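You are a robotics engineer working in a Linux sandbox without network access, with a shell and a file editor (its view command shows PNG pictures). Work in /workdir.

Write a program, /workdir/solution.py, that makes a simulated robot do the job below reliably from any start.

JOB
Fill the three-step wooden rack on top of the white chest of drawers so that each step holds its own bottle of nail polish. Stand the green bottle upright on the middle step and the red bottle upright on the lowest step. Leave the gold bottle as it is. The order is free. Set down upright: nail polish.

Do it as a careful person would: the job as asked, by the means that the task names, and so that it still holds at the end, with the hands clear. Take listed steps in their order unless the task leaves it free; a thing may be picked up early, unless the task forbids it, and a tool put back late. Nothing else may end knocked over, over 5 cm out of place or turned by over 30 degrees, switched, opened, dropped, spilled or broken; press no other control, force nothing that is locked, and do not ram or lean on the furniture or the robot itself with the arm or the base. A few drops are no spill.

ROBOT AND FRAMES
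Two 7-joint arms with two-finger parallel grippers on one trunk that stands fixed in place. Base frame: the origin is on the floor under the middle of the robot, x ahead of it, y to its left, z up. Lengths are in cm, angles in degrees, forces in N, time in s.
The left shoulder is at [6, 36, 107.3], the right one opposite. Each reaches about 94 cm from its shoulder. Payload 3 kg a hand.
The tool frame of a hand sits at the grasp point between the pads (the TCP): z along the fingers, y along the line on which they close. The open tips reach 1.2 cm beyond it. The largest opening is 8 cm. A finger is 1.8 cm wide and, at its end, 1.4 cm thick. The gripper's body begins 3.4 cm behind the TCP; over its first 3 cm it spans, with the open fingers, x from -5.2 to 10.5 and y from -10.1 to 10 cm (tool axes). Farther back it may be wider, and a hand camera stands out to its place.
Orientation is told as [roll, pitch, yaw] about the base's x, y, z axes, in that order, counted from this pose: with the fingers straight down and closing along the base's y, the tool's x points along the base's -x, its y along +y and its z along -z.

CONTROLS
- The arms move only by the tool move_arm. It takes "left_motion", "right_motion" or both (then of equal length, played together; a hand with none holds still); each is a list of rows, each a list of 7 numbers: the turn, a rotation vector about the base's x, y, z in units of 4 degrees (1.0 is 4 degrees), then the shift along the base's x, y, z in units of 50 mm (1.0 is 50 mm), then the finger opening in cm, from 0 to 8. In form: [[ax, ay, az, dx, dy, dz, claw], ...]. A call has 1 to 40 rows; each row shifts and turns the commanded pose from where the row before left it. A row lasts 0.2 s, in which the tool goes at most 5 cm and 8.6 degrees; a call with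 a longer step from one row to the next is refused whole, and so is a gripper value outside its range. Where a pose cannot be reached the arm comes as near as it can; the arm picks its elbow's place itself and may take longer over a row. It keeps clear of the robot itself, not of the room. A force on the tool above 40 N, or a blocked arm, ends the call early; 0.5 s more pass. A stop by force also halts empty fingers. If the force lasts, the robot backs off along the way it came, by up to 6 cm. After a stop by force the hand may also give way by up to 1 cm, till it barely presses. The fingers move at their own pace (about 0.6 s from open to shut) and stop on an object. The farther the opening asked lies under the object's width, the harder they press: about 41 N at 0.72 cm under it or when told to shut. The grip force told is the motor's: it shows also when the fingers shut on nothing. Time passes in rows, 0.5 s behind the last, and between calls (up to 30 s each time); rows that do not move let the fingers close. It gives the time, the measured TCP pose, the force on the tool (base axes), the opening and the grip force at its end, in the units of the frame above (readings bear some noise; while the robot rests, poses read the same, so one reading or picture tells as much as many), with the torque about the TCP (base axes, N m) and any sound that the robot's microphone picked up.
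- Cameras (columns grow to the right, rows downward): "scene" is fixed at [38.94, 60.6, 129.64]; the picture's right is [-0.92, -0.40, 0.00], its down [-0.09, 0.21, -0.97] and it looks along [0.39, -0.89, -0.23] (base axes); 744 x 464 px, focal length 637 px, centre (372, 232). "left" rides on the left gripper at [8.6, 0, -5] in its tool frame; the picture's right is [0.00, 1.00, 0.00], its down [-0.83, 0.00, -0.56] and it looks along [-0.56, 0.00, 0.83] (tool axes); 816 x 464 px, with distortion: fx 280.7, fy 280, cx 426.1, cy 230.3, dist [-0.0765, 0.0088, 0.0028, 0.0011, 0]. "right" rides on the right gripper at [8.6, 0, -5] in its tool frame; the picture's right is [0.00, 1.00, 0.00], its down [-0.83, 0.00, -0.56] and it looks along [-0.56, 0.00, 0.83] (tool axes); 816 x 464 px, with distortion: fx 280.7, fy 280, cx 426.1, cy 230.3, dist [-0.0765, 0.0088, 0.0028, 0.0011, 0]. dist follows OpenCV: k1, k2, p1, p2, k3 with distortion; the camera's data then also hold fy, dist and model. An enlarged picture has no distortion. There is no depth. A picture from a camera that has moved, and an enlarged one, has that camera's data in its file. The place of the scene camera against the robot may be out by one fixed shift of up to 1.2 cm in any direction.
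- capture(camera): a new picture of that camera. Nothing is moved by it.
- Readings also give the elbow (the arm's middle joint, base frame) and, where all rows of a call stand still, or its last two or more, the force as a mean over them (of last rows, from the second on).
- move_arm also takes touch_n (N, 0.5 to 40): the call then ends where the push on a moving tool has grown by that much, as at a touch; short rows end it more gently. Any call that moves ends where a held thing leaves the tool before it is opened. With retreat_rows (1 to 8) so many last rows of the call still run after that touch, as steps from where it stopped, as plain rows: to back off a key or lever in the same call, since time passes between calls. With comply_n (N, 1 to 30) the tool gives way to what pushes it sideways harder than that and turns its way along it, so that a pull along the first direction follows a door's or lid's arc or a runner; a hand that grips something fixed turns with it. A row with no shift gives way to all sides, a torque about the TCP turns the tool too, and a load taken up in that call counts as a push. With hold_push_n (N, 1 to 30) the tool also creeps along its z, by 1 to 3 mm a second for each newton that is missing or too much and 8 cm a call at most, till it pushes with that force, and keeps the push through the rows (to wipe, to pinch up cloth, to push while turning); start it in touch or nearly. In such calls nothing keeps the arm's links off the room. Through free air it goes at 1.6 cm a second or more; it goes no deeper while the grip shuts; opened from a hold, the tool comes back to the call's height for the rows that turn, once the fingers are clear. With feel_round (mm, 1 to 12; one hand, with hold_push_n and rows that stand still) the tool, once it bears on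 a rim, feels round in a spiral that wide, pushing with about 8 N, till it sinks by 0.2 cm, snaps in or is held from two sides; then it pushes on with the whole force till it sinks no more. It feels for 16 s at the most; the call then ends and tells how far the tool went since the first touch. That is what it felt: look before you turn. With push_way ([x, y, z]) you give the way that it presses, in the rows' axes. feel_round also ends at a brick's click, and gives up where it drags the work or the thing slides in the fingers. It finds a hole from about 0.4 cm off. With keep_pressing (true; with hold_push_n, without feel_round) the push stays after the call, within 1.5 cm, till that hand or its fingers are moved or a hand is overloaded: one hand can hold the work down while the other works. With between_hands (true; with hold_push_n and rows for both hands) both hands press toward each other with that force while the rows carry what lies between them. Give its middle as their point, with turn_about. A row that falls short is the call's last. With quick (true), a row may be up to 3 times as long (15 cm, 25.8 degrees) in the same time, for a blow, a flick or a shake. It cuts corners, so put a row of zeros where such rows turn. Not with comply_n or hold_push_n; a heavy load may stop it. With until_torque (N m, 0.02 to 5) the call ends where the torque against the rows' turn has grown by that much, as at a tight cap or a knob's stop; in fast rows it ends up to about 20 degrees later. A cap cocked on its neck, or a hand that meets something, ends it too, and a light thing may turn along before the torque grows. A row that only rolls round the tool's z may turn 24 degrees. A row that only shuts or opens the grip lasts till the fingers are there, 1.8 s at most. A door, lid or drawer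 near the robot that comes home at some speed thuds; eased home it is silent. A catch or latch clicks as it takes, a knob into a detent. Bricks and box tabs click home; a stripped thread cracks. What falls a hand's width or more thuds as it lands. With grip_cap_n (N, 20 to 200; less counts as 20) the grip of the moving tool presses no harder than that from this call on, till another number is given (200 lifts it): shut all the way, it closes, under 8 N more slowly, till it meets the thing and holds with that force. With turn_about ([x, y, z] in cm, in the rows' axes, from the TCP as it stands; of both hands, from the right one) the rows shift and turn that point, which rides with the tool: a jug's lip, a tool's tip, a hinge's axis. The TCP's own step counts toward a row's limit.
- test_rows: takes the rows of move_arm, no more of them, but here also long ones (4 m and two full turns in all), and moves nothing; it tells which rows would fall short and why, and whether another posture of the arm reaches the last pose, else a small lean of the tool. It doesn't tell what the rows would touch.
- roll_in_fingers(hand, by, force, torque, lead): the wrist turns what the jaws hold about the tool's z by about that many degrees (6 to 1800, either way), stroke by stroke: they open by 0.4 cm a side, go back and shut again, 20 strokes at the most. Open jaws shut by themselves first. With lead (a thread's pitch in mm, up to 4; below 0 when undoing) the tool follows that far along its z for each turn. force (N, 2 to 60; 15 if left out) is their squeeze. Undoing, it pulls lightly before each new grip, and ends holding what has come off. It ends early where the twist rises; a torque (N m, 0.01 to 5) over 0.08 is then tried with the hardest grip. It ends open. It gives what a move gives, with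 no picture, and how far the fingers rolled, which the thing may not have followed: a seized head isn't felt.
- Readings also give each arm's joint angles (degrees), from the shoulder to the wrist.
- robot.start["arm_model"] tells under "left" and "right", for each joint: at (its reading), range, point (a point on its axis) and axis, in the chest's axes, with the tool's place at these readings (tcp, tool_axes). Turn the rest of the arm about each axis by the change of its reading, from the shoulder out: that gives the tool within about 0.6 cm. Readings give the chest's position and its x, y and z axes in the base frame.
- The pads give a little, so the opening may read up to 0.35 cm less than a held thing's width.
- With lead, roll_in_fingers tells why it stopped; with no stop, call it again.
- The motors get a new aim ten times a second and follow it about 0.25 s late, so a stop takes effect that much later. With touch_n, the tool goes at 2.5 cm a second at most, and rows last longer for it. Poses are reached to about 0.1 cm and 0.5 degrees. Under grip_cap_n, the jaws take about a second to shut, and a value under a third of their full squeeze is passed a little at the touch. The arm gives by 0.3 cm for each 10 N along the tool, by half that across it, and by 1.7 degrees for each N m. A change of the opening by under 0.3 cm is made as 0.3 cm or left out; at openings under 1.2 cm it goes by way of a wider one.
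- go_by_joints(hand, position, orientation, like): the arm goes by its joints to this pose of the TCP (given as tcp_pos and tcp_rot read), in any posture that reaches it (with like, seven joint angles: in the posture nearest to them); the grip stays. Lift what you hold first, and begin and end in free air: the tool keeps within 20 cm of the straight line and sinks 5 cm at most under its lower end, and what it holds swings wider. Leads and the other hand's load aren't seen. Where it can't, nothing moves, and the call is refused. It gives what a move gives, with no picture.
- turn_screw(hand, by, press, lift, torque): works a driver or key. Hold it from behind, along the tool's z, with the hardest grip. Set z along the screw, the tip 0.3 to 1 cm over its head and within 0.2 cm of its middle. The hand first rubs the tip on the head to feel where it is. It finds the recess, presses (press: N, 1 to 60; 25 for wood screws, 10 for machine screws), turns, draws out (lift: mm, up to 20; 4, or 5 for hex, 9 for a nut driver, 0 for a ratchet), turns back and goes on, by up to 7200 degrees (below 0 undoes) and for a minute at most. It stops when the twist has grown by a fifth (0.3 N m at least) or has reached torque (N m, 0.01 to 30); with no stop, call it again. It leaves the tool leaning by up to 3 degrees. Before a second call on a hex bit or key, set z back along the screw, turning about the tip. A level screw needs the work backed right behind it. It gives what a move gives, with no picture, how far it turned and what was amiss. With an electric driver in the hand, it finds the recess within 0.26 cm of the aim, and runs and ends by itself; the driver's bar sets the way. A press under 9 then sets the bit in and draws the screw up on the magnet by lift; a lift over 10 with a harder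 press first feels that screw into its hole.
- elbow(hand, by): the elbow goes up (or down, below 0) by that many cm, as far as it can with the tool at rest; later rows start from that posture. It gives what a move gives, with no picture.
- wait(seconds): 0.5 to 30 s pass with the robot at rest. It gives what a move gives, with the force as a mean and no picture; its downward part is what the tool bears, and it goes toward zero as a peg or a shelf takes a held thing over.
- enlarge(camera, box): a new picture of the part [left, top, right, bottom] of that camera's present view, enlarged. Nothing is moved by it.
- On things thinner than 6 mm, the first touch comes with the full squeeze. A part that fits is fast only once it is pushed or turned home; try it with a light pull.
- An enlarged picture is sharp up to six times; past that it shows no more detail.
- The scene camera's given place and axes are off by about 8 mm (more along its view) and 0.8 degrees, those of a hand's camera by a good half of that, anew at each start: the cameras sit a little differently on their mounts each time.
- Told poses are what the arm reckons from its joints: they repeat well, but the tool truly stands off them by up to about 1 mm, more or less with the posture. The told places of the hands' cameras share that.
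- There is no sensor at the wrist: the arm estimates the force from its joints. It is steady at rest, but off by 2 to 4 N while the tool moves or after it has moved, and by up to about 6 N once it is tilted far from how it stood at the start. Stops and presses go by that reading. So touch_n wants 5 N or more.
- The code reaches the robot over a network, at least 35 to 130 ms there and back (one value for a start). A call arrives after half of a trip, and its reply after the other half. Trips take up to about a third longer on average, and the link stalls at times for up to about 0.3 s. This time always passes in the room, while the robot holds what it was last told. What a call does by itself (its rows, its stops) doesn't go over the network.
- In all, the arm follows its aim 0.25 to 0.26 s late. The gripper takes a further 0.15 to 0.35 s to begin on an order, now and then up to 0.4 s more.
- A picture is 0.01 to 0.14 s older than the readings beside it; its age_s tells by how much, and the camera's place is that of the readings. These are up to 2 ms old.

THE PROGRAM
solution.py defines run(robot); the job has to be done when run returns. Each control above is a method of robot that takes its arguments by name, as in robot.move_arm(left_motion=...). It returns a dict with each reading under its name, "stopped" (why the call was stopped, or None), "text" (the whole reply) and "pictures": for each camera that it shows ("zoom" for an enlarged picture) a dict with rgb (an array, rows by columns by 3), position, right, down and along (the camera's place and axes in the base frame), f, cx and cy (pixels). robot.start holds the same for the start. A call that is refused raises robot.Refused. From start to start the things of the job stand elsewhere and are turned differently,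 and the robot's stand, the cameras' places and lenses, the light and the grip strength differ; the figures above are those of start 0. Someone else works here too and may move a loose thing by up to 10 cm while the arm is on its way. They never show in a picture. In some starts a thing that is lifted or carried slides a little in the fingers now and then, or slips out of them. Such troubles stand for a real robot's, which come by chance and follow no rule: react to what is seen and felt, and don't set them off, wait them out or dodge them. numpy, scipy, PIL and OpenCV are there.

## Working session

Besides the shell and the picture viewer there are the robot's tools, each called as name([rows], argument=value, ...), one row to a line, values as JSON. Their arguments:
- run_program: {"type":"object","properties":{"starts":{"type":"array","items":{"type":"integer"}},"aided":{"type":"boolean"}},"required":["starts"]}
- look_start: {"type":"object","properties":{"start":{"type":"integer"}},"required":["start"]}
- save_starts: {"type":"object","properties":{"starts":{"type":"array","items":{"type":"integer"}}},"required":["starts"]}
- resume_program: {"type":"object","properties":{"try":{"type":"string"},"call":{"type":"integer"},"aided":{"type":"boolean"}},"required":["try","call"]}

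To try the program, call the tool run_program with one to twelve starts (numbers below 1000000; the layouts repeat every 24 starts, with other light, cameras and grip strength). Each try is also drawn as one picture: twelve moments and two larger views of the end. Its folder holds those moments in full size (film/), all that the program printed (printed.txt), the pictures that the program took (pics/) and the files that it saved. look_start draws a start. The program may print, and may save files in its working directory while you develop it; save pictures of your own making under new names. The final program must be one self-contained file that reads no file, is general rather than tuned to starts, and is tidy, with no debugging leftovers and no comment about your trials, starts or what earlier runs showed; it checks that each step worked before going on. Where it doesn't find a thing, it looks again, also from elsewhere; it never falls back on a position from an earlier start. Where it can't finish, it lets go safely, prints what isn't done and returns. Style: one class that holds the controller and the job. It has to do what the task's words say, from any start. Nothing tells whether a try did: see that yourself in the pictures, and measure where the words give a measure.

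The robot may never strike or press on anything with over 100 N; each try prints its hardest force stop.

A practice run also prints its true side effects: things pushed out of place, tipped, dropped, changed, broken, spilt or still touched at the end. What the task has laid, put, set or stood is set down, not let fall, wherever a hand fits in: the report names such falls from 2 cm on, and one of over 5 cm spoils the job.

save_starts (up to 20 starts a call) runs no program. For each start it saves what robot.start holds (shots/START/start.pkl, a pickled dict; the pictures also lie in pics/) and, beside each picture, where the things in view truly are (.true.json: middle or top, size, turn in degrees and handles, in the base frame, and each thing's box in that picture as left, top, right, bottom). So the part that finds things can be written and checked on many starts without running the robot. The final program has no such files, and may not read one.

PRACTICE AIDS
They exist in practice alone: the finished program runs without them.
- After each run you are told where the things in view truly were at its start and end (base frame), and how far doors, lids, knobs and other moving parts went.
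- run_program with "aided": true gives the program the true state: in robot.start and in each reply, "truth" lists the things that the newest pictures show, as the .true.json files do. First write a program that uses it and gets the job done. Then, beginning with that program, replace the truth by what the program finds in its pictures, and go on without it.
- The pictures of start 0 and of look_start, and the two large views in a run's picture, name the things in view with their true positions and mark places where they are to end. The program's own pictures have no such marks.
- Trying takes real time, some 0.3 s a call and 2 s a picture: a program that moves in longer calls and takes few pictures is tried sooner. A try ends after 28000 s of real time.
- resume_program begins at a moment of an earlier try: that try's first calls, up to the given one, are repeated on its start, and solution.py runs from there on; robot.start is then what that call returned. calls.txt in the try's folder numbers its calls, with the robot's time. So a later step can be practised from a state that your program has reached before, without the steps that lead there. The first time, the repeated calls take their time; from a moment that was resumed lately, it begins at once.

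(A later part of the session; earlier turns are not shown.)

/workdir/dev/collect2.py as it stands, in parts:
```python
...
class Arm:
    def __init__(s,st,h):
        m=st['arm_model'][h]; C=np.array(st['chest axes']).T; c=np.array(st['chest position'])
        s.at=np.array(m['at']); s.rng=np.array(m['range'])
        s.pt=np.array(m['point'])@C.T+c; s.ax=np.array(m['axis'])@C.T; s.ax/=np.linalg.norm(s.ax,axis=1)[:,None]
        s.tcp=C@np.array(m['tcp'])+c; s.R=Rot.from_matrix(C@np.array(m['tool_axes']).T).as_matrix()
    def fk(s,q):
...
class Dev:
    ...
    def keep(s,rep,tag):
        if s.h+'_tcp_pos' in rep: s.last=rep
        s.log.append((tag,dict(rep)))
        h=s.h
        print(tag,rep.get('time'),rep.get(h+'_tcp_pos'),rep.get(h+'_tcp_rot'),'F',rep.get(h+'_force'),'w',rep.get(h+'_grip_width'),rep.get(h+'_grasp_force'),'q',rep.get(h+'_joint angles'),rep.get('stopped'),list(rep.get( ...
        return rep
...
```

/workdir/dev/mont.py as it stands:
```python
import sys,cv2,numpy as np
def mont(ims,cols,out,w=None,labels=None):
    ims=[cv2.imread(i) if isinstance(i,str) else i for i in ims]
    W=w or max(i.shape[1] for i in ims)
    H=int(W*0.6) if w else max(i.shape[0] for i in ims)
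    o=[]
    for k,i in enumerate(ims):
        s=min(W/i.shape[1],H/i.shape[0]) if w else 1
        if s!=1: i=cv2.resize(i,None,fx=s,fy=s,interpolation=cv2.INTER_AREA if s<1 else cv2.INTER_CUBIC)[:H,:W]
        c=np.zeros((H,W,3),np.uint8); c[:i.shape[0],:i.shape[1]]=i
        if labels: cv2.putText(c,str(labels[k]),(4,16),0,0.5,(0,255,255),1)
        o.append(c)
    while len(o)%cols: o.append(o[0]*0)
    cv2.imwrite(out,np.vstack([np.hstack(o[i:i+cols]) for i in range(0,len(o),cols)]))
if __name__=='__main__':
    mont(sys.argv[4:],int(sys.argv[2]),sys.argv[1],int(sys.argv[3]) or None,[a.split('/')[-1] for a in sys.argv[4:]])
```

```bash
cd /workdir; cat > dev/core.py <<'E'
"""Stands the green nail polish on the middle step of the rack and the red one on its lowest step.

Lengths are in cm and angles in degrees. A pose is a pair (position, rotation matrix). A bottle
is the middle of its foot and the direction of its axis. The rack's frame has its origin under
the rack's middle, with x towards the top step and y along the steps.
"""

from itertools import product
from types import SimpleNamespace

import cv2
import numpy as np
from scipy.optimize import least_squares
from scipy.spatial import cKDTree
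from scipy.spatial.transform import Rotation

UP = np.array([0.0, 0.0, 1.0])
FINGERS_DOWN = np.diag([-1.0, 1.0, -1.0])
HANDS = ("right", "left")

# The chest's top counts as level -1, the steps as levels 0 to 2.
CHEST = -1
GOALS = {"green": 1, "red": 0}
LEVEL_NAMES = {0: "lowest", 1: "middle"}
LEVEL_Z = {CHEST: 0.0, 0: 1.2, 1: 4.7, 2: 8.2}
LANE_X = {CHEST: -10.2, 0: -4.8, 1: 0.2, 2: 5.2}
RACK_HALF_LENGTH, RACK_HALF_DEPTH, STEP_DEPTH = 15.0, 7.5, 5.0
LIP_DEPTH, LIP_HEIGHT = 0.4, 0.6

# The bottle's parts as cylinders: radius, lower end, upper end.
GLASS, POLISH, CAP = (1.4, 0.0, 3.6), (1.2, 0.45, 1.85), (0.8, 3.6, 6.75)
BOTTLE_HEIGHT, BOTTLE_BALANCE = 6.8, 2.2

# The outline of a finger pad as its hand's camera sees it (tool frame, y from the pad's face).
PAD_OUTLINE = np.array([[0.87, 0.1, 0.9], [0.87, 0.8, 0.9], [0.87, 0.9, -0.9],
                        [0.87, 0.8, -0.9], [-0.87, 0.8, -0.9], [-0.87, 0.1, -0.9]])

CARRY_GAP = 1.3
HOVER_GAP = 4.5
TRAVEL_HEIGHT = 22.0
VIEWPOINTS = ((-16, 0), (-8, 0), (-16, -9), (-16, 9), (-24, 0), (-4, -10), (-4, 10))
MOST_ATTEMPTS = 16

RACK_SEEN, BOTTLE_SEEN, BOTTLE_HELD, PADS_SEEN = 0.2, 0.2, 0.15, 0.15


class PolishRackJob:
    """Finds the rack and the bottles, plans each transfer and carries it out under watch."""

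    def __init__(self, robot):
        self.robot = robot
        self.reading = robot.start
        self.random = np.random.default_rng(0)
        self.arms = {hand: self.measure_arm(hand) for hand in HANDS}
        self.casts = {camera: np.median(self.chroma(self.log_colours(picture)), axis=(0, 1))
                      for camera, picture in robot.start["pictures"].items()}
        self.profile = self.rack_profile()
        self.clouds = {}
        self.hand = None
        self.aim = None
        self.opening = 8.0
        self.rack = None
        self.bottles = {}
        self.held = None
        self.firm_spots = []

    # ------------------------------------------------------------------ geometry

    @staticmethod
    def unit(vector):
        return vector / np.maximum(np.linalg.norm(vector, axis=-1, keepdims=True), 1e-9)

    @staticmethod
    def turn(rotation_vector):
        return Rotation.from_rotvec(rotation_vector, degrees=True).as_matrix()

    @staticmethod
    def angle(first, second):
        return np.degrees(np.arctan2(np.linalg.norm(np.cross(first, second)), first @ second))

    def square_to(self, vector, axis):
        return self.unit(vector - (vector @ axis) * axis)

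    def turn_onto(self, first, second, share=1.0):
        return self.turn(self.unit(np.cross(first, second)) * self.angle(first, second) * share)

    @staticmethod
    def heading(degrees):
        return np.array([np.cos(np.radians(degrees)), np.sin(np.radians(degrees)), 0.0])

    @staticmethod
    def rack_profile():
        """The corners (x, z) of the rack's cross-section."""
        corners = [(RACK_HALF_DEPTH, LEVEL_Z[2]), (RACK_HALF_DEPTH, 0.0), (-RACK_HALF_DEPTH, 0.0)]
        for level in range(3):
            x, z = level * STEP_DEPTH - RACK_HALF_DEPTH, LEVEL_Z[level]
            corners += [(x, z + LIP_HEIGHT), (x + LIP_DEPTH, z + LIP_HEIGHT), (x + LIP_DEPTH, z)]
            if level < 2:
                corners.append((x + STEP_DEPTH, z))
        return np.array(corners)

    @staticmethod
    def placed(points, racks):
        """Points of the rack's frame in the base frame, for each rack place (x, y, z, yaw)."""
        yaw = np.radians(racks[:, 3:])
        x, y, z = points.T
        return racks[:, None, :3] + np.stack([x * np.cos(yaw) - y * np.sin(yaw),
                                              x * np.sin(yaw) + y * np.cos(yaw), z + 0 * yaw], -1)

    def from_rack(self, point):
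        return self.rack[:3] + self.turn(UP * self.rack[3]) @ np.asarray(point, float)

    def to_rack(self, points):
        return (points - self.rack[:3]) @ self.turn(UP * self.rack[3])

    def level_under(self, point):
        x, y, _ = self.to_rack(point)
        if abs(x) >= RACK_HALF_DEPTH or abs(y) >= RACK_HALF_LENGTH:
            return CHEST
        return int((x + RACK_HALF_DEPTH) // STEP_DEPTH)

    def ground_under(self, point):
        return np.array([point[0], point[1], self.rack[2] + LEVEL_Z[self.level_under(point)]])

    @staticmethod
    def bottle(foot, axis=UP):
        return SimpleNamespace(foot=foot, axis=axis, upright=axis[2] > 0.95)

    @staticmethod
    def along(bottle, height):
        return bottle.foot + height * bottle.axis

    # ------------------------------------------------------------------ pictures

    @staticmethod
    def log_colours(picture):
        return np.log(cv2.GaussianBlur(picture["rgb"].astype(np.float32), (0, 0), 1.0) + 6.0)

    @staticmethod
    def chroma(logs):
        return logs[..., :2] - logs[..., 1:]

    def view(self, picture, camera):
        """A picture as maps of how dark, wooden, red and green it is, with its camera's place."""
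        logs = self.log_colours(picture)
        chroma = self.chroma(logs) - self.casts[camera]
        warm, yellow = chroma[..., 0], chroma[..., 1]
        maps = {"dark": -logs.mean(axis=2) / 0.7,
                "wood": np.clip(np.minimum(warm / 0.15, yellow / 0.28), 0, 1.2),
                "red": np.clip((warm - 1.5 * np.abs(yellow + 0.03)) / 0.35, 0, 1.3),
                "green": np.clip(np.minimum(-warm / 0.22, yellow / 0.08 + 0.2), 0, 1.3)}
        eye = np.array(picture["position"])
        axes = np.array([picture["right"], picture["down"], picture["along"]])
        if camera in HANDS:
            eye, axes = self.camera_place(camera)
        return SimpleNamespace(maps={name: np.float32(image) for name, image in maps.items()},
                               eye=eye, axes=axes, f=picture["f"],
                               centre=np.array([picture["cx"], picture["cy"]]))

    def camera_place(self, hand):
        position, rotation = self.pose(hand)
        arm = self.arms[hand]
        return position + rotation @ arm.eye, arm.eye_axes @ rotation.T

    def look(self, camera=None, at=None, radius=0.0):
        """A new picture: the whole view, or enlarged to so many cm around a point."""
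        camera = camera or self.hand
        lens = self.robot.start["pictures"][camera]
        size = np.array(lens["rgb"].shape[1::-1], float)
        corner, box = np.zeros(2), size
        if at is not None:
            eye, axes = self.camera_place(camera)
            local = axes @ (at - eye)
            scale = lens["f"] / max(local[2], 1.0)
            box = size * np.clip(2 * radius * scale / size[1], 0.25, 1.0)
            middle = local[:2] * scale + [lens["cx"], lens["cy"]]
            corner = np.clip(middle - box / 2, 0, size - box)
        reply = self.robot.enlarge(camera=camera, box=[int(v) for v in (*corner, *(corner + box))])
        return self.view(reply["pictures"]["zoom"], camera)

    @staticmethod
    def project(view, points):
        local = (points - view.eye) @ view.axes.T
        depth = np.maximum(local[..., 2:], 0.5)
        return local[..., :2] / depth * view.f + view.centre, depth

    @staticmethod
    def ray(view, pixel):
        return np.append((pixel - view.centre) / view.f, 1.0) @ view.axes

    @staticmethod
    def blobs(view, name, least_area):
        """The pixels of each patch of a colour, the largest first."""
        mask = cv2.morphologyEx(np.uint8(view.maps[name] > 0.5), cv2.MORPH_CLOSE, np.ones((3, 3)))
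        count, labels, stats, _ = cv2.connectedComponentsWithStats(mask)
        order = sorted(range(1, count), key=lambda i: -stats[i, cv2.CC_STAT_AREA])
        return [np.argwhere(labels == i)[:, ::-1] for i in order[:8]
                if stats[i, cv2.CC_STAT_AREA] >= least_area]

    def contrast(self, view, name, outlines, reach):
        """For each closed outline, how much higher a map is just inside it than just outside."""
        pixels, depth = self.project(view, outlines)
        following = np.roll(pixels, -1, axis=1)
        middle, side = (pixels + following) / 2, following - pixels
        length = np.linalg.norm(side, axis=2)
        area = (pixels[..., 0] * following[..., 1] - pixels[..., 1] * following[..., 0]).sum(axis=1)
        outward = self.unit(side[..., ::-1] * [1, -1]) * np.sign(area)[:, None, None]
        step = outward * np.maximum(reach * view.f / depth, 1.6)
        inner, outer = (cv2.remap(view.maps[name], np.float32(spot), None, cv2.INTER_LINEAR,
                                  borderValue=np.nan) for spot in (middle - step, middle + step))
        return (np.nan_to_num(np.tanh(inner - outer)) * length).sum(axis=1) / (length.sum(axis=1) + 1e-9)

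    def climb(self, score, size, reach, tries=160, rounds=18):
        """Searches coarse to fine for the parameters, each of spread 1, with the best score."""
        mean, spread = np.zeros(size), np.eye(size)
        for index in range(rounds):
            trials = self.random.multivariate_normal(mean, spread, tries)
            trials[0] = mean
            scores = score(trials, reach * 0.75 ** index) - 0.002 * (trials ** 2).sum(axis=1)
            best = trials[np.argsort(-scores)[:18]]
            spread = 0.35 * spread + 0.65 * (best - mean).T @ (best - mean) / len(best)
            mean = best.mean(axis=0)
        return mean

    @staticmethod
    def subdivided(corners, spacing):
        """Points along the sides of a closed polygon."""
        return np.vstack([np.linspace(a, b, int(np.linalg.norm(b - a) / spacing) + 1, endpoint=False)
                          for a, b in zip(corners, np.roll(corners, -1, axis=0))])

    # ------------------------------------------------------------------ finding things

    def calibrate(self):
        """Corrects the told place of the hand's camera by where it sees the finger pads."""
        arm = self.arms[self.hand]
        position, rotation = self.pose()
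        view = self.look(at=position, radius=3.8)
        pad = self.subdivided(PAD_OUTLINE, 0.1) + [0, self.width() / 2, 0]
        pads = [pad, pad * [1, -1, 1]]
        roll_axis = arm.eye_axes[2]

        def score(trials, reach):
            turns = self.turn(np.outer(-0.4 * trials[:, 3], roll_axis))
            seen = [arm.eye + (p - arm.eye - 0.3 * trials[:, None, :3]) @ turns.transpose(0, 2, 1) for p in pads]
            return sum(self.contrast(view, "dark", position + p @ rotation.T, reach) for p in seen) / 2

        best = self.climb(score, 4, 0.3, tries=400)
        arm.calibrated = score(best[None], 0.04)[0] > PADS_SEEN
        if arm.calibrated:
            arm.eye = arm.eye + 0.3 * best[:3]
            arm.eye_axes = arm.eye_axes @ self.turn(0.4 * best[3] * roll_axis).T

    def rack_ends(self):
        return [np.insert(self.profile, 1, y, axis=1) for y in (-RACK_HALF_LENGTH, RACK_HALF_LENGTH)]

    def rack_outline(self, view, rack):
        """The points of the rack's edges that make up its outline in a view, in order."""
        near, far = self.rack_ends()
        faces = [near, far] + [np.array([near[i - 1], near[i], far[i], far[i - 1]]) for i in range(len(near))]
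        edges = np.vstack([self.subdivided(face, 0.2) for face in faces])

        def pixels(points):
            return self.project(view, self.placed(points, rack[None])[0])[0]

        spots = pixels(edges)
        low, scale = spots.min(axis=0), 800 / np.ptp(spots, axis=0).max()
        canvas = np.zeros((810, 810), np.uint8)
        for face in faces:
            cv2.fillPoly(canvas, [np.int32(np.round((pixels(face) - low) * scale + 5))], 1)
        border = max(cv2.findContours(canvas, cv2.RETR_EXTERNAL, cv2.CHAIN_APPROX_NONE)[0], key=len)
        return edges[cKDTree((spots - low) * scale + 5).query(border[::10, 0])[1]]

    def fit_rack(self, view, rack, spread):
        """The rack's place near a guess that best matches the wood in a view, and the match."""
        spread = np.array(spread, float)
        outline = self.rack_outline(view, rack)

        def score(trials, reach):
            return self.contrast(view, "wood", self.placed(outline, rack + trials * spread), reach)

        best = self.climb(score, 4, spread[0], tries=120)
        return rack + best * spread, score(best[None], 0.2)[0]

    def guess_racks(self, view, blob):
        """Rack places whose extent in the picture is most like that of a patch of wood."""
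        corners = np.vstack(self.rack_ends())
        directions = np.array([self.heading(a)[:2] for a in range(0, 360, 15)]).T
        extent = (blob @ directions).max(axis=0)
        middle = view.eye + self.ray(view, blob.mean(axis=0)) * view.f * np.sqrt(380 / len(blob))

        def misfit(rack):
            pixels = self.project(view, self.placed(corners, rack[None])[0])[0]
            return (pixels @ directions).max(axis=0) - extent

        fits = [least_squares(misfit, np.append(middle - 4 * UP, yaw), loss="soft_l1", f_scale=2, max_nfev=25)
                for yaw in (-60, 0, 60)]
        return [fit.x for fit in sorted(fits, key=lambda fit: fit.cost)[:2]]

    def find_rack(self, view):
        """Looks for the rack anywhere in a view; keeps its place if it is seen."""
        guesses = [guess for blob in self.blobs(view, "wood", 1500)[:3] for guess in self.guess_racks(view, blob)
                   if 30 < guess[0] < 120 and abs(guess[1]) < 80 and 50 < guess[2] < 120]
        fits = [self.fit_rack(view, guess, (0.7, 0.7, 0.7, 1.5)) for guess in guesses]
        rack, match = max(fits, key=lambda fit: fit[1], default=(None, 0.0))
        if match > RACK_SEEN:
            self.rack = self.fit_rack(view, rack, (0.2, 0.2, 0.2, 0.4))[0]
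        return match > RACK_SEEN

    def rack_unmoved(self, view):
        rack, match = self.fit_rack(view, self.rack, (0.3, 0.3, 0.0, 0.5))
        return match > RACK_SEEN / 2 and abs(self.to_rack(rack[:3])[0]) < 0.5

    def bottle_match(self, views, colour, feet, axes, reach):
        """How well bottles with these feet and axes match the dark cap and the coloured polish."""
        sweep, rungs = np.linspace(-1, 1, 15), np.linspace(0, 1, 7)[1:-1]
        total = 0.0
        for view in views:
            to_eye = view.eye - feet
            eye_height = (to_eye * axes).sum(axis=1, keepdims=True)
            aside = to_eye - eye_height * axes
            front = self.unit(aside)
            frame = np.stack([front, np.cross(axes, front), axes], axis=1)

            def points(radius, angles, heights):
                angles, heights = np.broadcast_arrays(angles + 0 * eye_height, heights)
                local = np.stack([radius * np.cos(angles), radius * np.sin(angles), heights], axis=-1)
                return feet[:, None] + local @ frame

            def outline(radius, low, high):
                edge = np.arccos(radius / np.maximum(np.linalg.norm(aside, axis=1, keepdims=True), radius))
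                near, far = edge * sweep, np.pi + (np.pi - edge) * sweep
                return np.hstack([points(radius, np.where(eye_height > low, near, -far), low),
                                  points(radius, edge, low + (high - low) * rungs),
                                  points(radius, np.where(eye_height > high, far, -near), high),
                                  points(radius, -edge, high + (low - high) * rungs)])

            top = points(CAP[0], np.linspace(0, 2 * np.pi, 32, endpoint=False), CAP[2])
            total += (0.4 * self.contrast(view, "dark", outline(*CAP), reach)
                      + 0.25 * self.contrast(view, "dark", top, reach)
                      + 0.35 * self.contrast(view, colour, outline(*POLISH), max(reach, 0.12)))
        return total / len(views)

    def fit_bottle(self, views, colour, guess, shifts, leans=(), tries=160):
        """The bottle near a guess that best matches the views, and the match.

        Shifts and leans are the directions, each as long as its spread, in which the cap and
        the axis may differ from the guess.
        """
        shifts, leans = np.reshape(shifts, (-1, 3)), np.reshape(leans, (-1, 3))
        pivot = (CAP[1] + CAP[2]) / 2

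        def bottles(trials):
            axes = self.unit(guess.axis + trials[:, len(shifts):] @ leans)
            return self.along(guess, pivot) + trials[:, :len(shifts)] @ shifts - pivot * axes, axes

        def score(trials, reach):
            return self.bottle_match(views, colour, *bottles(trials), reach)

        best = self.climb(score, len(shifts) + len(leans), 0.35, tries)[None]
        feet, axes = bottles(best)
        return self.bottle(feet[0], axes[0]), score(best, 0.1)[0]

    def refit_resting(self, views, colour, guess):
        """Fits a bottle that stands on its support, or one that lies in any way."""
        flat = 0.5 * np.eye(3)[:2]
        if guess.upright:
            return self.fit_bottle(views, colour, guess, flat)
        swing = 0.15 * self.unit(np.cross(UP, guess.axis))
        if len(views) == 1:
            return self.fit_bottle(views, colour, guess, flat, swing)
        return self.fit_bottle(views, colour, guess, [*flat, 0.5 * UP], [swing, 0.15 * UP], tries=400)

    def find_bottle(self, view, colour):
        """The bottle of a colour that stands or lies on the chest or on a step, if it is seen."""
        least_area = 0.4 * (view.f / (view.eye[2] - self.rack[2])) ** 2
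        lying = np.array([self.heading(a) for a in range(0, 360, 10)])
        fits = []
        for blob, (level, height) in product(self.blobs(view, colour, least_area), LEVEL_Z.items()):
            ray = self.ray(view, blob.mean(axis=0))
            ground = self.rack[2] + height
            polish = view.eye + ray * (ground + GLASS[0] - view.eye[2]) / min(ray[2], -0.05)
            nearby = {self.level_under(polish + 0.8 * self.heading(a)) for a in range(0, 360, 90)}
            if level not in nearby or np.abs(self.to_rack(polish)).max() > 36:
                continue
            feet = polish - 1.1 * lying
            best = np.argmax(self.bottle_match([view], colour, feet, lying, 0.3))
            for guess in (self.bottle(polish - GLASS[0] * UP), self.bottle(feet[best], lying[best])):
                fits.append(self.refit_resting([view], colour, guess))
        bottle, match = max(fits, key=lambda fit: fit[1], default=(None, 0.0))
        return bottle if match > BOTTLE_SEEN else None

    def see_held(self, view=None):
        """The held bottle as it now hangs in the fingers (base frame); None if it is gone."""
        if self.width() < 0.8:
            return None
        position, rotation = self.pose()
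        guess = self.bottle(position + rotation @ self.held.foot, rotation @ self.held.axis)
        view = view or self.look(at=self.along(guess, 4.5), radius=3.5)
        forward = self.unit(np.cross(rotation[:, 1], guess.axis))
        fits = [self.fit_bottle([view], self.held.colour, guess, [0.15 * guess.axis, 0.1 * forward,
                                                                 0.05 * rotation[:, 1]], 0.02 * forward)]
        slid = self.bottle(guess.foot - 1.2 * guess.axis, guess.axis)
        for lean in (0.08, 0.3):
            fits.append(self.fit_bottle([view], self.held.colour, slid, [0.9 * guess.axis, 0.6 * forward,
                                                                        0.05 * rotation[:, 1]],
                                        lean * forward, tries=400))
        bottle, match = max(zip(fits, (0.03, 0.015, 0.0)), key=lambda fit: fit[0][1] + fit[1])[0]
        return bottle if match > BOTTLE_HELD else None

    # ------------------------------------------------------------------ the arms

    def measure_arm(self, hand):
        """The lengths of an arm's links and the told place of its camera in the tool frame."""
        start = self.robot.start
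        model, picture = start["arm_model"][hand], start["pictures"][hand]
        shoulder, elbow, wrist = (np.array(model["point"][i]) for i in (0, 3, 4))
        tool_z, to_tool = np.array(model["tool_axes"][2]), np.array(model["tcp"]) - wrist
        position, rotation = self.pose(hand)
        return SimpleNamespace(
            shoulder=shoulder @ np.array(start["chest axes"]) + start["chest position"],
            upper=np.linalg.norm(elbow - shoulder), fore=np.linalg.norm(wrist - elbow),
            tool=to_tool @ tool_z, offset=np.linalg.norm(np.cross(to_tool, tool_z)),
            sense=np.sign(model["axis"][6] @ tool_z), calibrated=False,
            eye=(picture["position"] - position) @ rotation,
            eye_axes=np.array([picture["right"], picture["down"], picture["along"]]) @ rotation)

    def pose(self, hand=None):
        hand = hand or self.hand
        turn = Rotation.from_euler("xyz", self.reading[f"{hand}_tcp_rot"], degrees=True)
        return np.array(self.reading[f"{hand}_tcp_pos"]), turn.as_matrix() @ FINGERS_DOWN

    def width(self):
        return self.reading[f"{self.hand}_grip_width"]
E
cat > dev/data.py <<'E'
import pickle,numpy as np,glob,importlib
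from types import SimpleNamespace as NS
import core
np.set_printoptions(precision=2,suppress=True,linewidth=200)
def load(run):
    L=pickle.load(open(f'../runs/{run}/log.pkl','rb')); st=L[0][1]
    J=core.PolishRackJob(NS(start=st))
    m=np.array([t for t in st['truth'] if 'middle' in t['name']][0]['top'])
    J.true_rack=np.array([m[0]-0.2,m[1],92.,0.]); J.rack=J.true_rack.copy()
    return J,L[1:]
def view(J,r):
    J.reading=r['state']; J.hand=r['hand']; p=list(r['pictures'].values())[0]
    if 'dist' in p:
        import cv2
        from cam import K
        p=dict(p); Kn=K(p); Kn[1,1]=p['f']; p['rgb']=cv2.undistort(p['rgb'],K(p),np.array(p['dist']),None,Kn)
    v=J.view(p,r['hand']); v.rgb=p['rgb']; return v
RUNS=['003_start1','003_start3','003_start5','003_start8','004_start2','004_start6']
E
cd dev; cat > t_mount.py <<'E'
from data import *
import time
out={}
for run in RUNS:
    J,L=load(run)
    for h in('right','left'):
        E=[r for t,r in L if r['hand']==h and t in('survey','surveyz','survey2','high','over','after','after2')]
        if not E: continue
        arm=J.arms[h]; V=[view(J,r) for r in E]; P=[]
        for r in E: J.reading=r['state']; P.append(J.pose(h))
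        O=[J.placed(J.rack_outline(v,J.rack),J.rack[None])[0] for v in V]
        def score(tr,reach):
            turns=J.turn(-0.4*tr[:,3:6]); s=0
            for v,(p,R),o in zip(V,P,O):
                loc=(o-p)@R
                seen=arm.eye+(loc-arm.eye-0.3*tr[:,None,:3])@turns.transpose(0,2,1)
                s=s+J.contrast(v,'wood',p+seen@R.T,reach)
            return s/len(V)*5
        b=J.climb(score,6,0.5,tries=200,rounds=30)
        out[run,h]=(arm.eye+0.3*b[:3],arm.eye_axes@J.turn(0.4*b[3:]).T)
        print(run,h,len(V),0.3*b[:3],0.4*b[3:],score(b[None],0.2)/5)
pickle.dump(out,open('mounts.pkl','wb'))
E
time python3 t_mount.py
```

```text
003_start1 right 11 [ 0.81 -0.31 -0.32] [-0.37  0.04 -0.06] [0.5]
003_start3 right 7 [ 0.13 -0.02  0.08] [-0.   -0.58  0.01] [0.51]
003_start3 left 7 [ 0.55 -0.01 -1.09] [-0.4   0.18  0.34] [0.5]
003_start5 right 7 [0.23 0.02 0.04] [ 0.04 -0.72  0.18] [0.51]
003_start5 left 7 [-0.41  0.55  0.1 ] [ 0.18  0.48 -0.14] [0.47]
003_start8 right 7 [-0.08 -0.03 -0.26] [ 0.3  -0.19 -0.58] [0.5]
003_start8 left 7 [-0.9  -0.06  0.48] [-0.35 -0.46 -0.47] [0.46]
004_start2 right 6 [ 0.42 -0.02 -0.17] [-0.34 -0.75 -0.15] [0.52]
004_start2 left 6 [-0.35  0.15  0.07] [ 0.12 -0.44  0.15] [0.49]
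004_start6 right 7 [-0.12  0.11 -0.22] [ 0.39  0.07 -0.21] [0.48]
real	0m22.562s
user	0m22.018s
sys	0m0.783s
```

```bash
cd /workdir/dev; cat > t_pad.py <<'E'
from data import *
import cv2
from mont import mont
M=pickle.load(open('mounts.pkl','rb')); S=[]
for run in RUNS:
    J,L=load(run)
    for t,r in L:
        if t in('fingers','lift'):
            h=r['hand']; J.arms[h].eye,J.arms[h].eye_axes=M[run,h]
            v=view(J,r); S.append((t,v,J.pose(h),J.width()))
def poly(p):
    xt,yt,zt,y2,z2,y3,y4,xb=p
    return np.array([[xt,0.1,zt],[xt,yt,zt],[xt,y2,z2],[xt,y3,z2],[xb,y4,z2],[xb,0.1,z2]])
p0=np.array([0.87,0.8,0.9,0.95,-0.9,0.85,0.85,-0.87])
def outl(p):
    c=poly(p); return np.vstack([np.linspace(a,b,n,endpoint=False) for a,b,n in zip(c,np.roll(c,-1,0),(8,16,2,16,8,1))])
def score(tr,reach):
    O=np.array([outl(p0+0.15*t) for t in tr]); s=0
    for t,v,(p,R),w in S:
        for sg in(1,-1):
            s=s+J.contrast(v,'dark',p+((O+[0,w/2,0])*[1,sg,1])@R.T,reach)
    return s/len(S)*3
b=J.climb(score,8,0.2,tries=150,rounds=25); P=p0+0.15*b; print(P,poly(P),score(b[None],0.04)/6)
ims=[]
for t,v,(p,R),w in S:
    im=v.rgb[:,:,::-1].copy()
    for sg in(1,-1):
        uv=J.project(v,p+((poly(P)+[0,w/2,0])*[1,sg,1])@R.T)[0]
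        cv2.polylines(im,[np.int32(uv*16)],True,(0,255,255),1,cv2.LINE_AA,4)
    ims.append(im[80:300] if t=='fingers' else im[80:340])
mont([i for i,s in zip(ims,S) if s[0]=='fingers'][:8],2,'../pics/a.png')
E
time python3 t_pad.py
```

```text
[ 1.    0.92  0.76  0.91 -0.76  0.78  0.79 -0.7 ] [[ 1.    0.1   0.76]
 [ 1.    0.92  0.76]
 [ 1.    0.91 -0.76]
 [ 1.    0.78 -0.76]
 [-0.7   0.79 -0.76]
 [-0.7   0.1  -0.76]] [0.31]
real	0m2.548s
user	0m2.447s
sys	0m0.293s
```

View /workdir/pics/a.png

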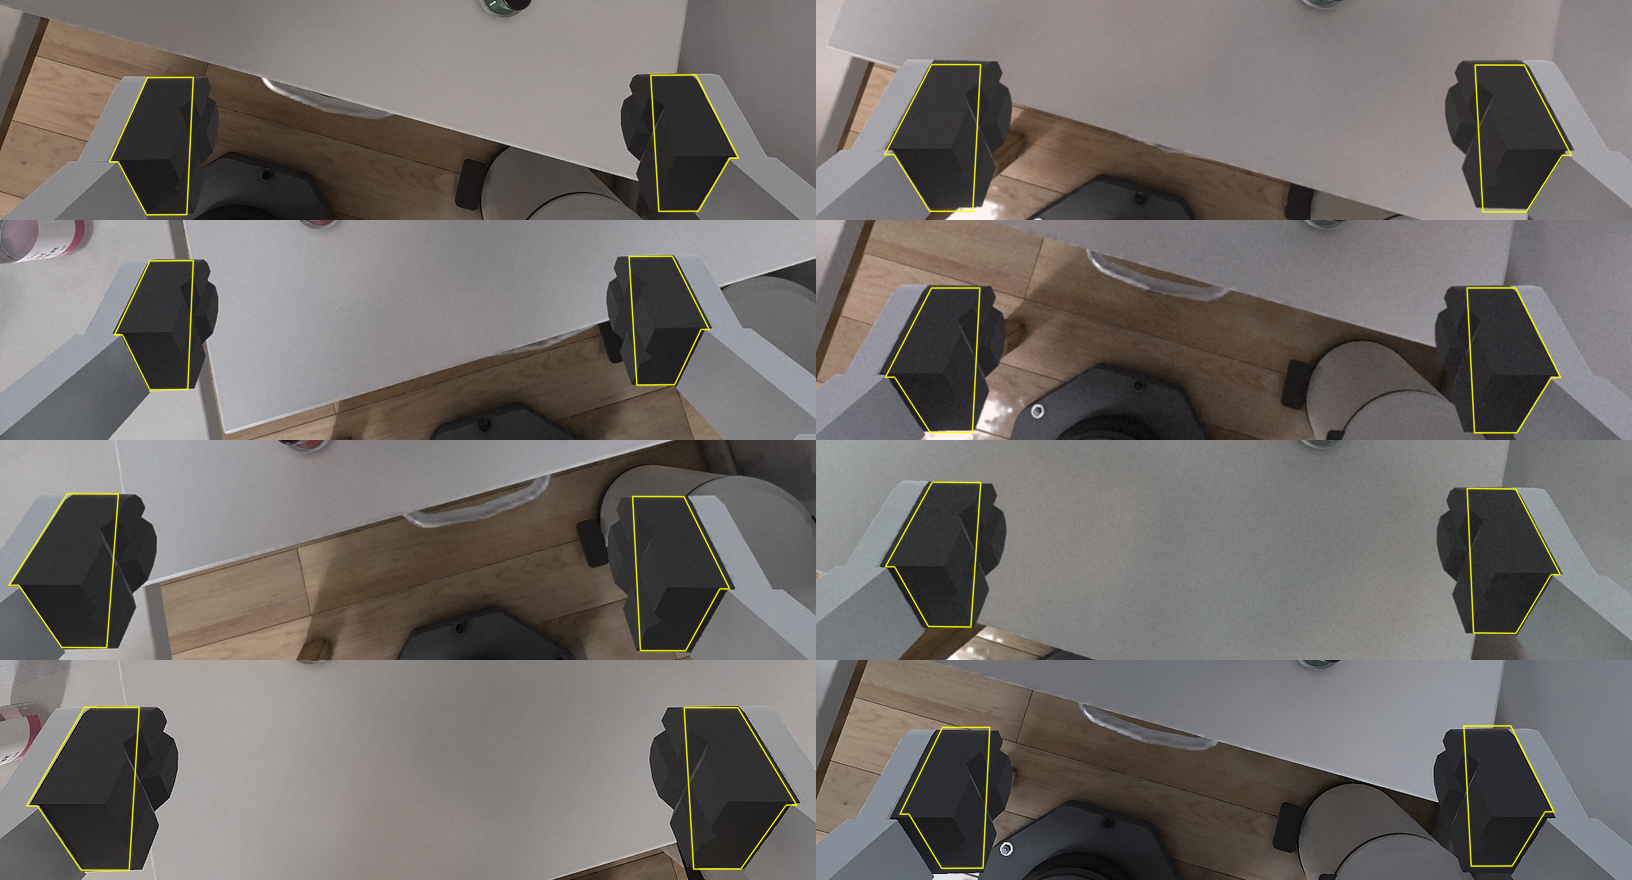

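```bash
cd /workdir/dev; cat > t_pad2.py <<'E'
from data import *
M=pickle.load(open('mounts.pkl','rb')); S={}
for run in RUNS:
    J,L=load(run)
    for t,r in L:
        if t in('fingers','lift','held'):
            h=r['hand']; J.arms[h].eye,J.arms[h].eye_axes=M[run,h]
            v=view(J,r); S.setdefault((run,h),[]).append((v,J.pose(h),J.width()))
def poly(p):
    xt,yt,zt,y2,z2,y3,y4,xb=p
    return np.array([[xt,0.1,zt],[xt,yt,zt],[xt,y2,z2],[xt,y3,z2],[xb,y4,z2],[xb,0.1,z2]])
def outl(p):
    c=poly(p); return np.vstack([np.linspace(a,b,n,endpoint=False) for a,b,n in zip(c,np.roll(c,-1,0),(8,16,2,16,8,1))])
P=np.array([1.,0.92,0.76,0.91,-0.76,0.78,0.79,-0.7]); D={k:np.zeros(4) for k in S}
def sc(k,O,d,reach):
    s=0; eye,ax=M[k]; T=J.turn(np.outer(-d[:,3],ax[2])).transpose(0,2,1)
    for v,(p,R),w in S[k]:
        for sg in(1,-1):
            s=s+J.contrast(v,'dark',p+(eye+((O+[0,w/2,0])*[1,sg,1]-eye-d[:,None,:3])@T)@R.T,reach)
    return s/len(S[k])*3
for it in range(4):
    for k in S: D[k]=D[k]+J.climb(lambda tr,r:sc(k,outl(P)[None],D[k]+tr*[.1,.1,.1,.2],r),4,0.1)*[.1,.1,.1,.2]
    m=np.mean(list(D.values()),0)*[1,0,1,0]
    for k in D: D[k]-=m
    b=J.climb(lambda tr,r:sum(sc(k,np.array([outl(P+0.06*t) for t in tr]),D[k][None],r) for k in S)/10,8,0.08,rounds=20); P=P+0.06*b
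    print(P,m,np.mean([sc(k,outl(P)[None],D[k][None],0.04)/6 for k in S]))
print(np.array(list(D.values())))
E
time python3 t_pad2.py
```

```text
[ 1.    0.91  0.75  0.91 -0.78  0.78  0.78 -0.71] [ 0.01 -0.    0.01  0.  ] 0.4522391970137119
[ 0.99  0.91  0.76  0.91 -0.77  0.77  0.78 -0.71] [ 0.01 -0.   -0.01  0.  ] 0.4496358047185411
[ 0.99  0.9   0.76  0.91 -0.77  0.77  0.77 -0.71] [ 0. -0. -0.  0.] 0.4525375444670212
[ 0.98  0.9   0.76  0.9  -0.77  0.77  0.77 -0.72] [ 0.01 -0.   -0.01  0.  ] 0.45978615782008436
[[ 0.09  0.06 -0.07 -0.02]
 [-0.02  0.03 -0.06 -0.08]
 [ 0.01  0.03 -0.03 -0.15]
 [-0.01  0.02 -0.02  0.07]
 [-0.1  -0.06  0.05 -0.  ]
 [-0.06  0.    0.03  0.08]
 [ 0.03  0.01 -0.03  0.04]
 [-0.03  0.02  0.09 -0.06]
 [ 0.06 -0.09  0.06  0.07]
 [ 0.03 -0.1  -0.04  0.16]]
real	0m23.941s
user	0m23.784s
sys	0m0.336s
```

```bash
cd /workdir/dev; python3 - <<'E'
s=open('core.py').read()
a=s.index("PAD_OUTLINE = "); b=s.index("CARRY_GAP = ")
s=s[:a]+'''PAD_OUTLINE = np.array([[0.98, 0.1, 0.76], [0.98, 0.9, 0.76], [0.98, 0.9, -0.77],
                        [0.98, 0.77, -0.77], [-0.72, 0.77, -0.77], [-0.72, 0.1, -0.77]])

'''+s[b:]
s=s.replace("0.3 * trials[:, None, :3]","0.5 * trials[:, None, :3]").replace("arm.eye + 0.3 * best[:3]","arm.eye + 0.5 * best[:3]").replace("self.climb(score, 4, 0.3, tries=400)","self.climb(score, 4, 0.4, tries=600, rounds=22)")
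open('core.py','w').write(s)
E
cat > t_all.py <<'E'
from data import *
import time
M=pickle.load(open('mounts.pkl','rb'))
def tb(r,near):
    bs=[t for t in r['truth'] if t['name']=='nail polish bottle']; cs=[t for t in r['truth'] if t['name']=='polish brush cap']
    b=min(bs,key=lambda t:np.linalg.norm(np.array(t['centre'])-near)); c=np.array(b['centre'])
    k=min(cs,key=lambda t:np.linalg.norm(np.array(t['centre'])-c)); u=np.array(k['centre'])-c; u/=np.linalg.norm(u)
    return c,b['tilt'],u
for run in RUNS:
    J,L=load(run); t0=time.time()
    ok=J.find_rack(J.view(J.robot.start['pictures']['scene'],'scene')); print(run,'scene',ok,J.rack-J.true_rack,round(time.time()-t0,1))
    col='green'; seen=set()
    for t,r in L:
        h=r['hand']
        if t=='fingers':
            v=view(J,r); J.look=lambda **k:v; J.calibrate(); print('  cal',h,J.arms[h].calibrated,J.arms[h].eye-M[run,h][0])
    for t,r in L:
        h=r['hand']; v=view(J,r); t0=time.time()
        if t=='survey':
            ok=J.find_rack(v); print('  rack',h,ok,J.rack-J.true_rack,round(J.fit_rack(v,J.rack,(.1,.1,.1,.1))[1],2),round(time.time()-t0,1))
        if t in('high','pre','after2'):
            b=J.find_bottle(v,col)
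            if b is None: print('  ',t,col,None)
            else:
                c,tilt,u=tb(r,J.along(b,2.35)); print('  ',t,col,J.along(b,2.35)-c,tilt,b.axis if tilt>5 else '',u if tilt>5 else '',J.bottle_match([v],col,b.foot[None],b.axis[None],0.1),round(time.time()-t0,1))
        if t=='after2': col='red'
E
time python3 t_all.py
```

```text
003_start1 scene True [ 0.48 -2.06 -1.28  0.12] 0.3
  cal right True [-0.01  0.1  -0.01]
  rack right True [ 0.06  0.2  -0.23 -0.39] 0.54 0.5
   high green [ 0.08  0.11 -0.18] 0   [0.62] 0.1
   pre green [ 0.03 -0.03 -0.18] 0   [0.6] 0.1
   after2 green [ 0.19  0.03 -0.18] 0   [0.24] 0.1
   high red [ 0.07  0.1  -0.18] 0   [0.63] 0.4
   pre red [ 0.04 -0.03 -0.18] 0   [0.65] 0.1
   after2 red [-18.28  25.97  -9.33] 0   [0.27] 0.4
003_start3 scene True [ 0.78 -2.12 -1.3  -1.68] 0.2
  cal right True [-0.16 -0.02 -0.1 ]
  cal left True [-0.09  0.02  0.07]
  rack right True [ 0.35  0.07 -0.01 -0.09] 0.53 0.4
   high green [0.1  0.06 0.04] 0   [0.5] 0.1
   pre green [ 0.02 -0.01  0.04] 0   [0.64] 0.1
   after2 green [ 0.49 -0.16  0.09] 92 [ 0.27 -0.96  0.  ] [-0.27 -0.96  0.  ] [0.24] 0.1
  rack left True [ 0.11  0.17 -0.39 -0.15] 0.52 0.5
   high red [ 0.01  0.01 -0.34] 0   [0.64] 0.4
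   pre red [-0.03  0.03 -0.34] 0   [0.7] 0.1
   after2 red [-11.09  29.25  -2.49] 0   [0.29] 0.4
003_start5 scene True [ 0.94 -2.76 -1.79 -1.49] 0.2
  cal right True [-0.18  0.02 -0.08]
  cal left True [-0.03 -0.07  0.1 ]
  rack right True [ 0.45  0.06 -0.01  0.14] 0.52 0.6
   high green [0.19 0.03 0.04] 0   [0.5] 0.2
   pre green [-0.02 -0.05  0.04] 0   [0.65] 0.2
   after2 green None
  rack left True [ 0.02  0.08 -0.53 -0.08] 0.53 0.5
   high red [-0.01  0.03 -0.48] 0   [0.65] 0.4
   pre red [ 0.01  0.06 -0.48] 0   [0.67] 0.1
   after2 red [ 0.03  0.07 -0.48] 0   [0.2] 0.5
003_start8 scene True [0.7  0.42 0.58 0.09] 0.3
  cal right True [-0.14  0.06  0.04]
  cal left True [-0.09  0.08 -0.05]
  rack right True [ 0.25 -0.01 -0.27  0.  ] 0.52 0.3
   high green [ 0.07  0.05 -0.22] 0   [0.48] 0.1
   pre green [-0.02 -0.08 -0.22] 0   [0.64] 0.1
   after2 green [-0.02  0.11 -0.17] 92 [-0.65  0.76  0.  ] [-0.63  0.77  0.  ] [0.42] 0.1
  rack left True [ 0.38  0.15  0.04 -0.68] 0.5 0.3
   high red [0.11 0.09 0.09] 0   [0.6] 0.4
   pre red [-0.06 -0.03  0.09] 0   [0.7] 0.1
   after2 red [-15.1   31.62  -2.06] 0   [0.35] 0.4
004_start2 scene True [ 2.07  0.17 -0.36 -0.39] 0.2
  cal right True [-0.19  0.14  0.03]
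  cal left True [-0.03 -0.17  0.03]
  rack right True [ 0.4   0.25  0.01 -0.28] 0.54 0.5
   high green [0.18 0.13 0.06] 0   [0.57] 0.1
   pre green [-0.11  0.03  0.06] 0   [0.68] 0.1
   after2 green None
  rack left True [ 0.47 -0.03 -0.03  0.04] 0.49 0.5
   high red [-0.07 -0.04  0.02] 0   [0.44] 0.4
   pre red [-0.01  0.01  0.02] 0   [0.72] 0.1
   after2 red [-17.42  24.06  -9.13] 0   [0.2] 0.4
004_start6 scene True [ 0.83  0.8  -1.46  0.45] 0.2
  cal right True [-0.12 -0.07  0.07]
  rack right True [ 0.12 -0.03 -0.36  0.09] 0.53 0.5
   high green [ 0.07  0.04 -0.31] 0   [0.6] 0.2
   pre green [-0.05 -0.09 -0.31] 0   [0.66] 0.2
   after2 green [ 0.23 -0.03 -0.31] 0   [0.26] 0.1
   high red [ 0.05 -0.1  -0.31] 0   [0.61] 0.4
   pre red [-0.02 -0.08 -0.31] 0   [0.7] 0.1
real	0m20.713s
user	0m22.520s
sys	0m0.400s
```

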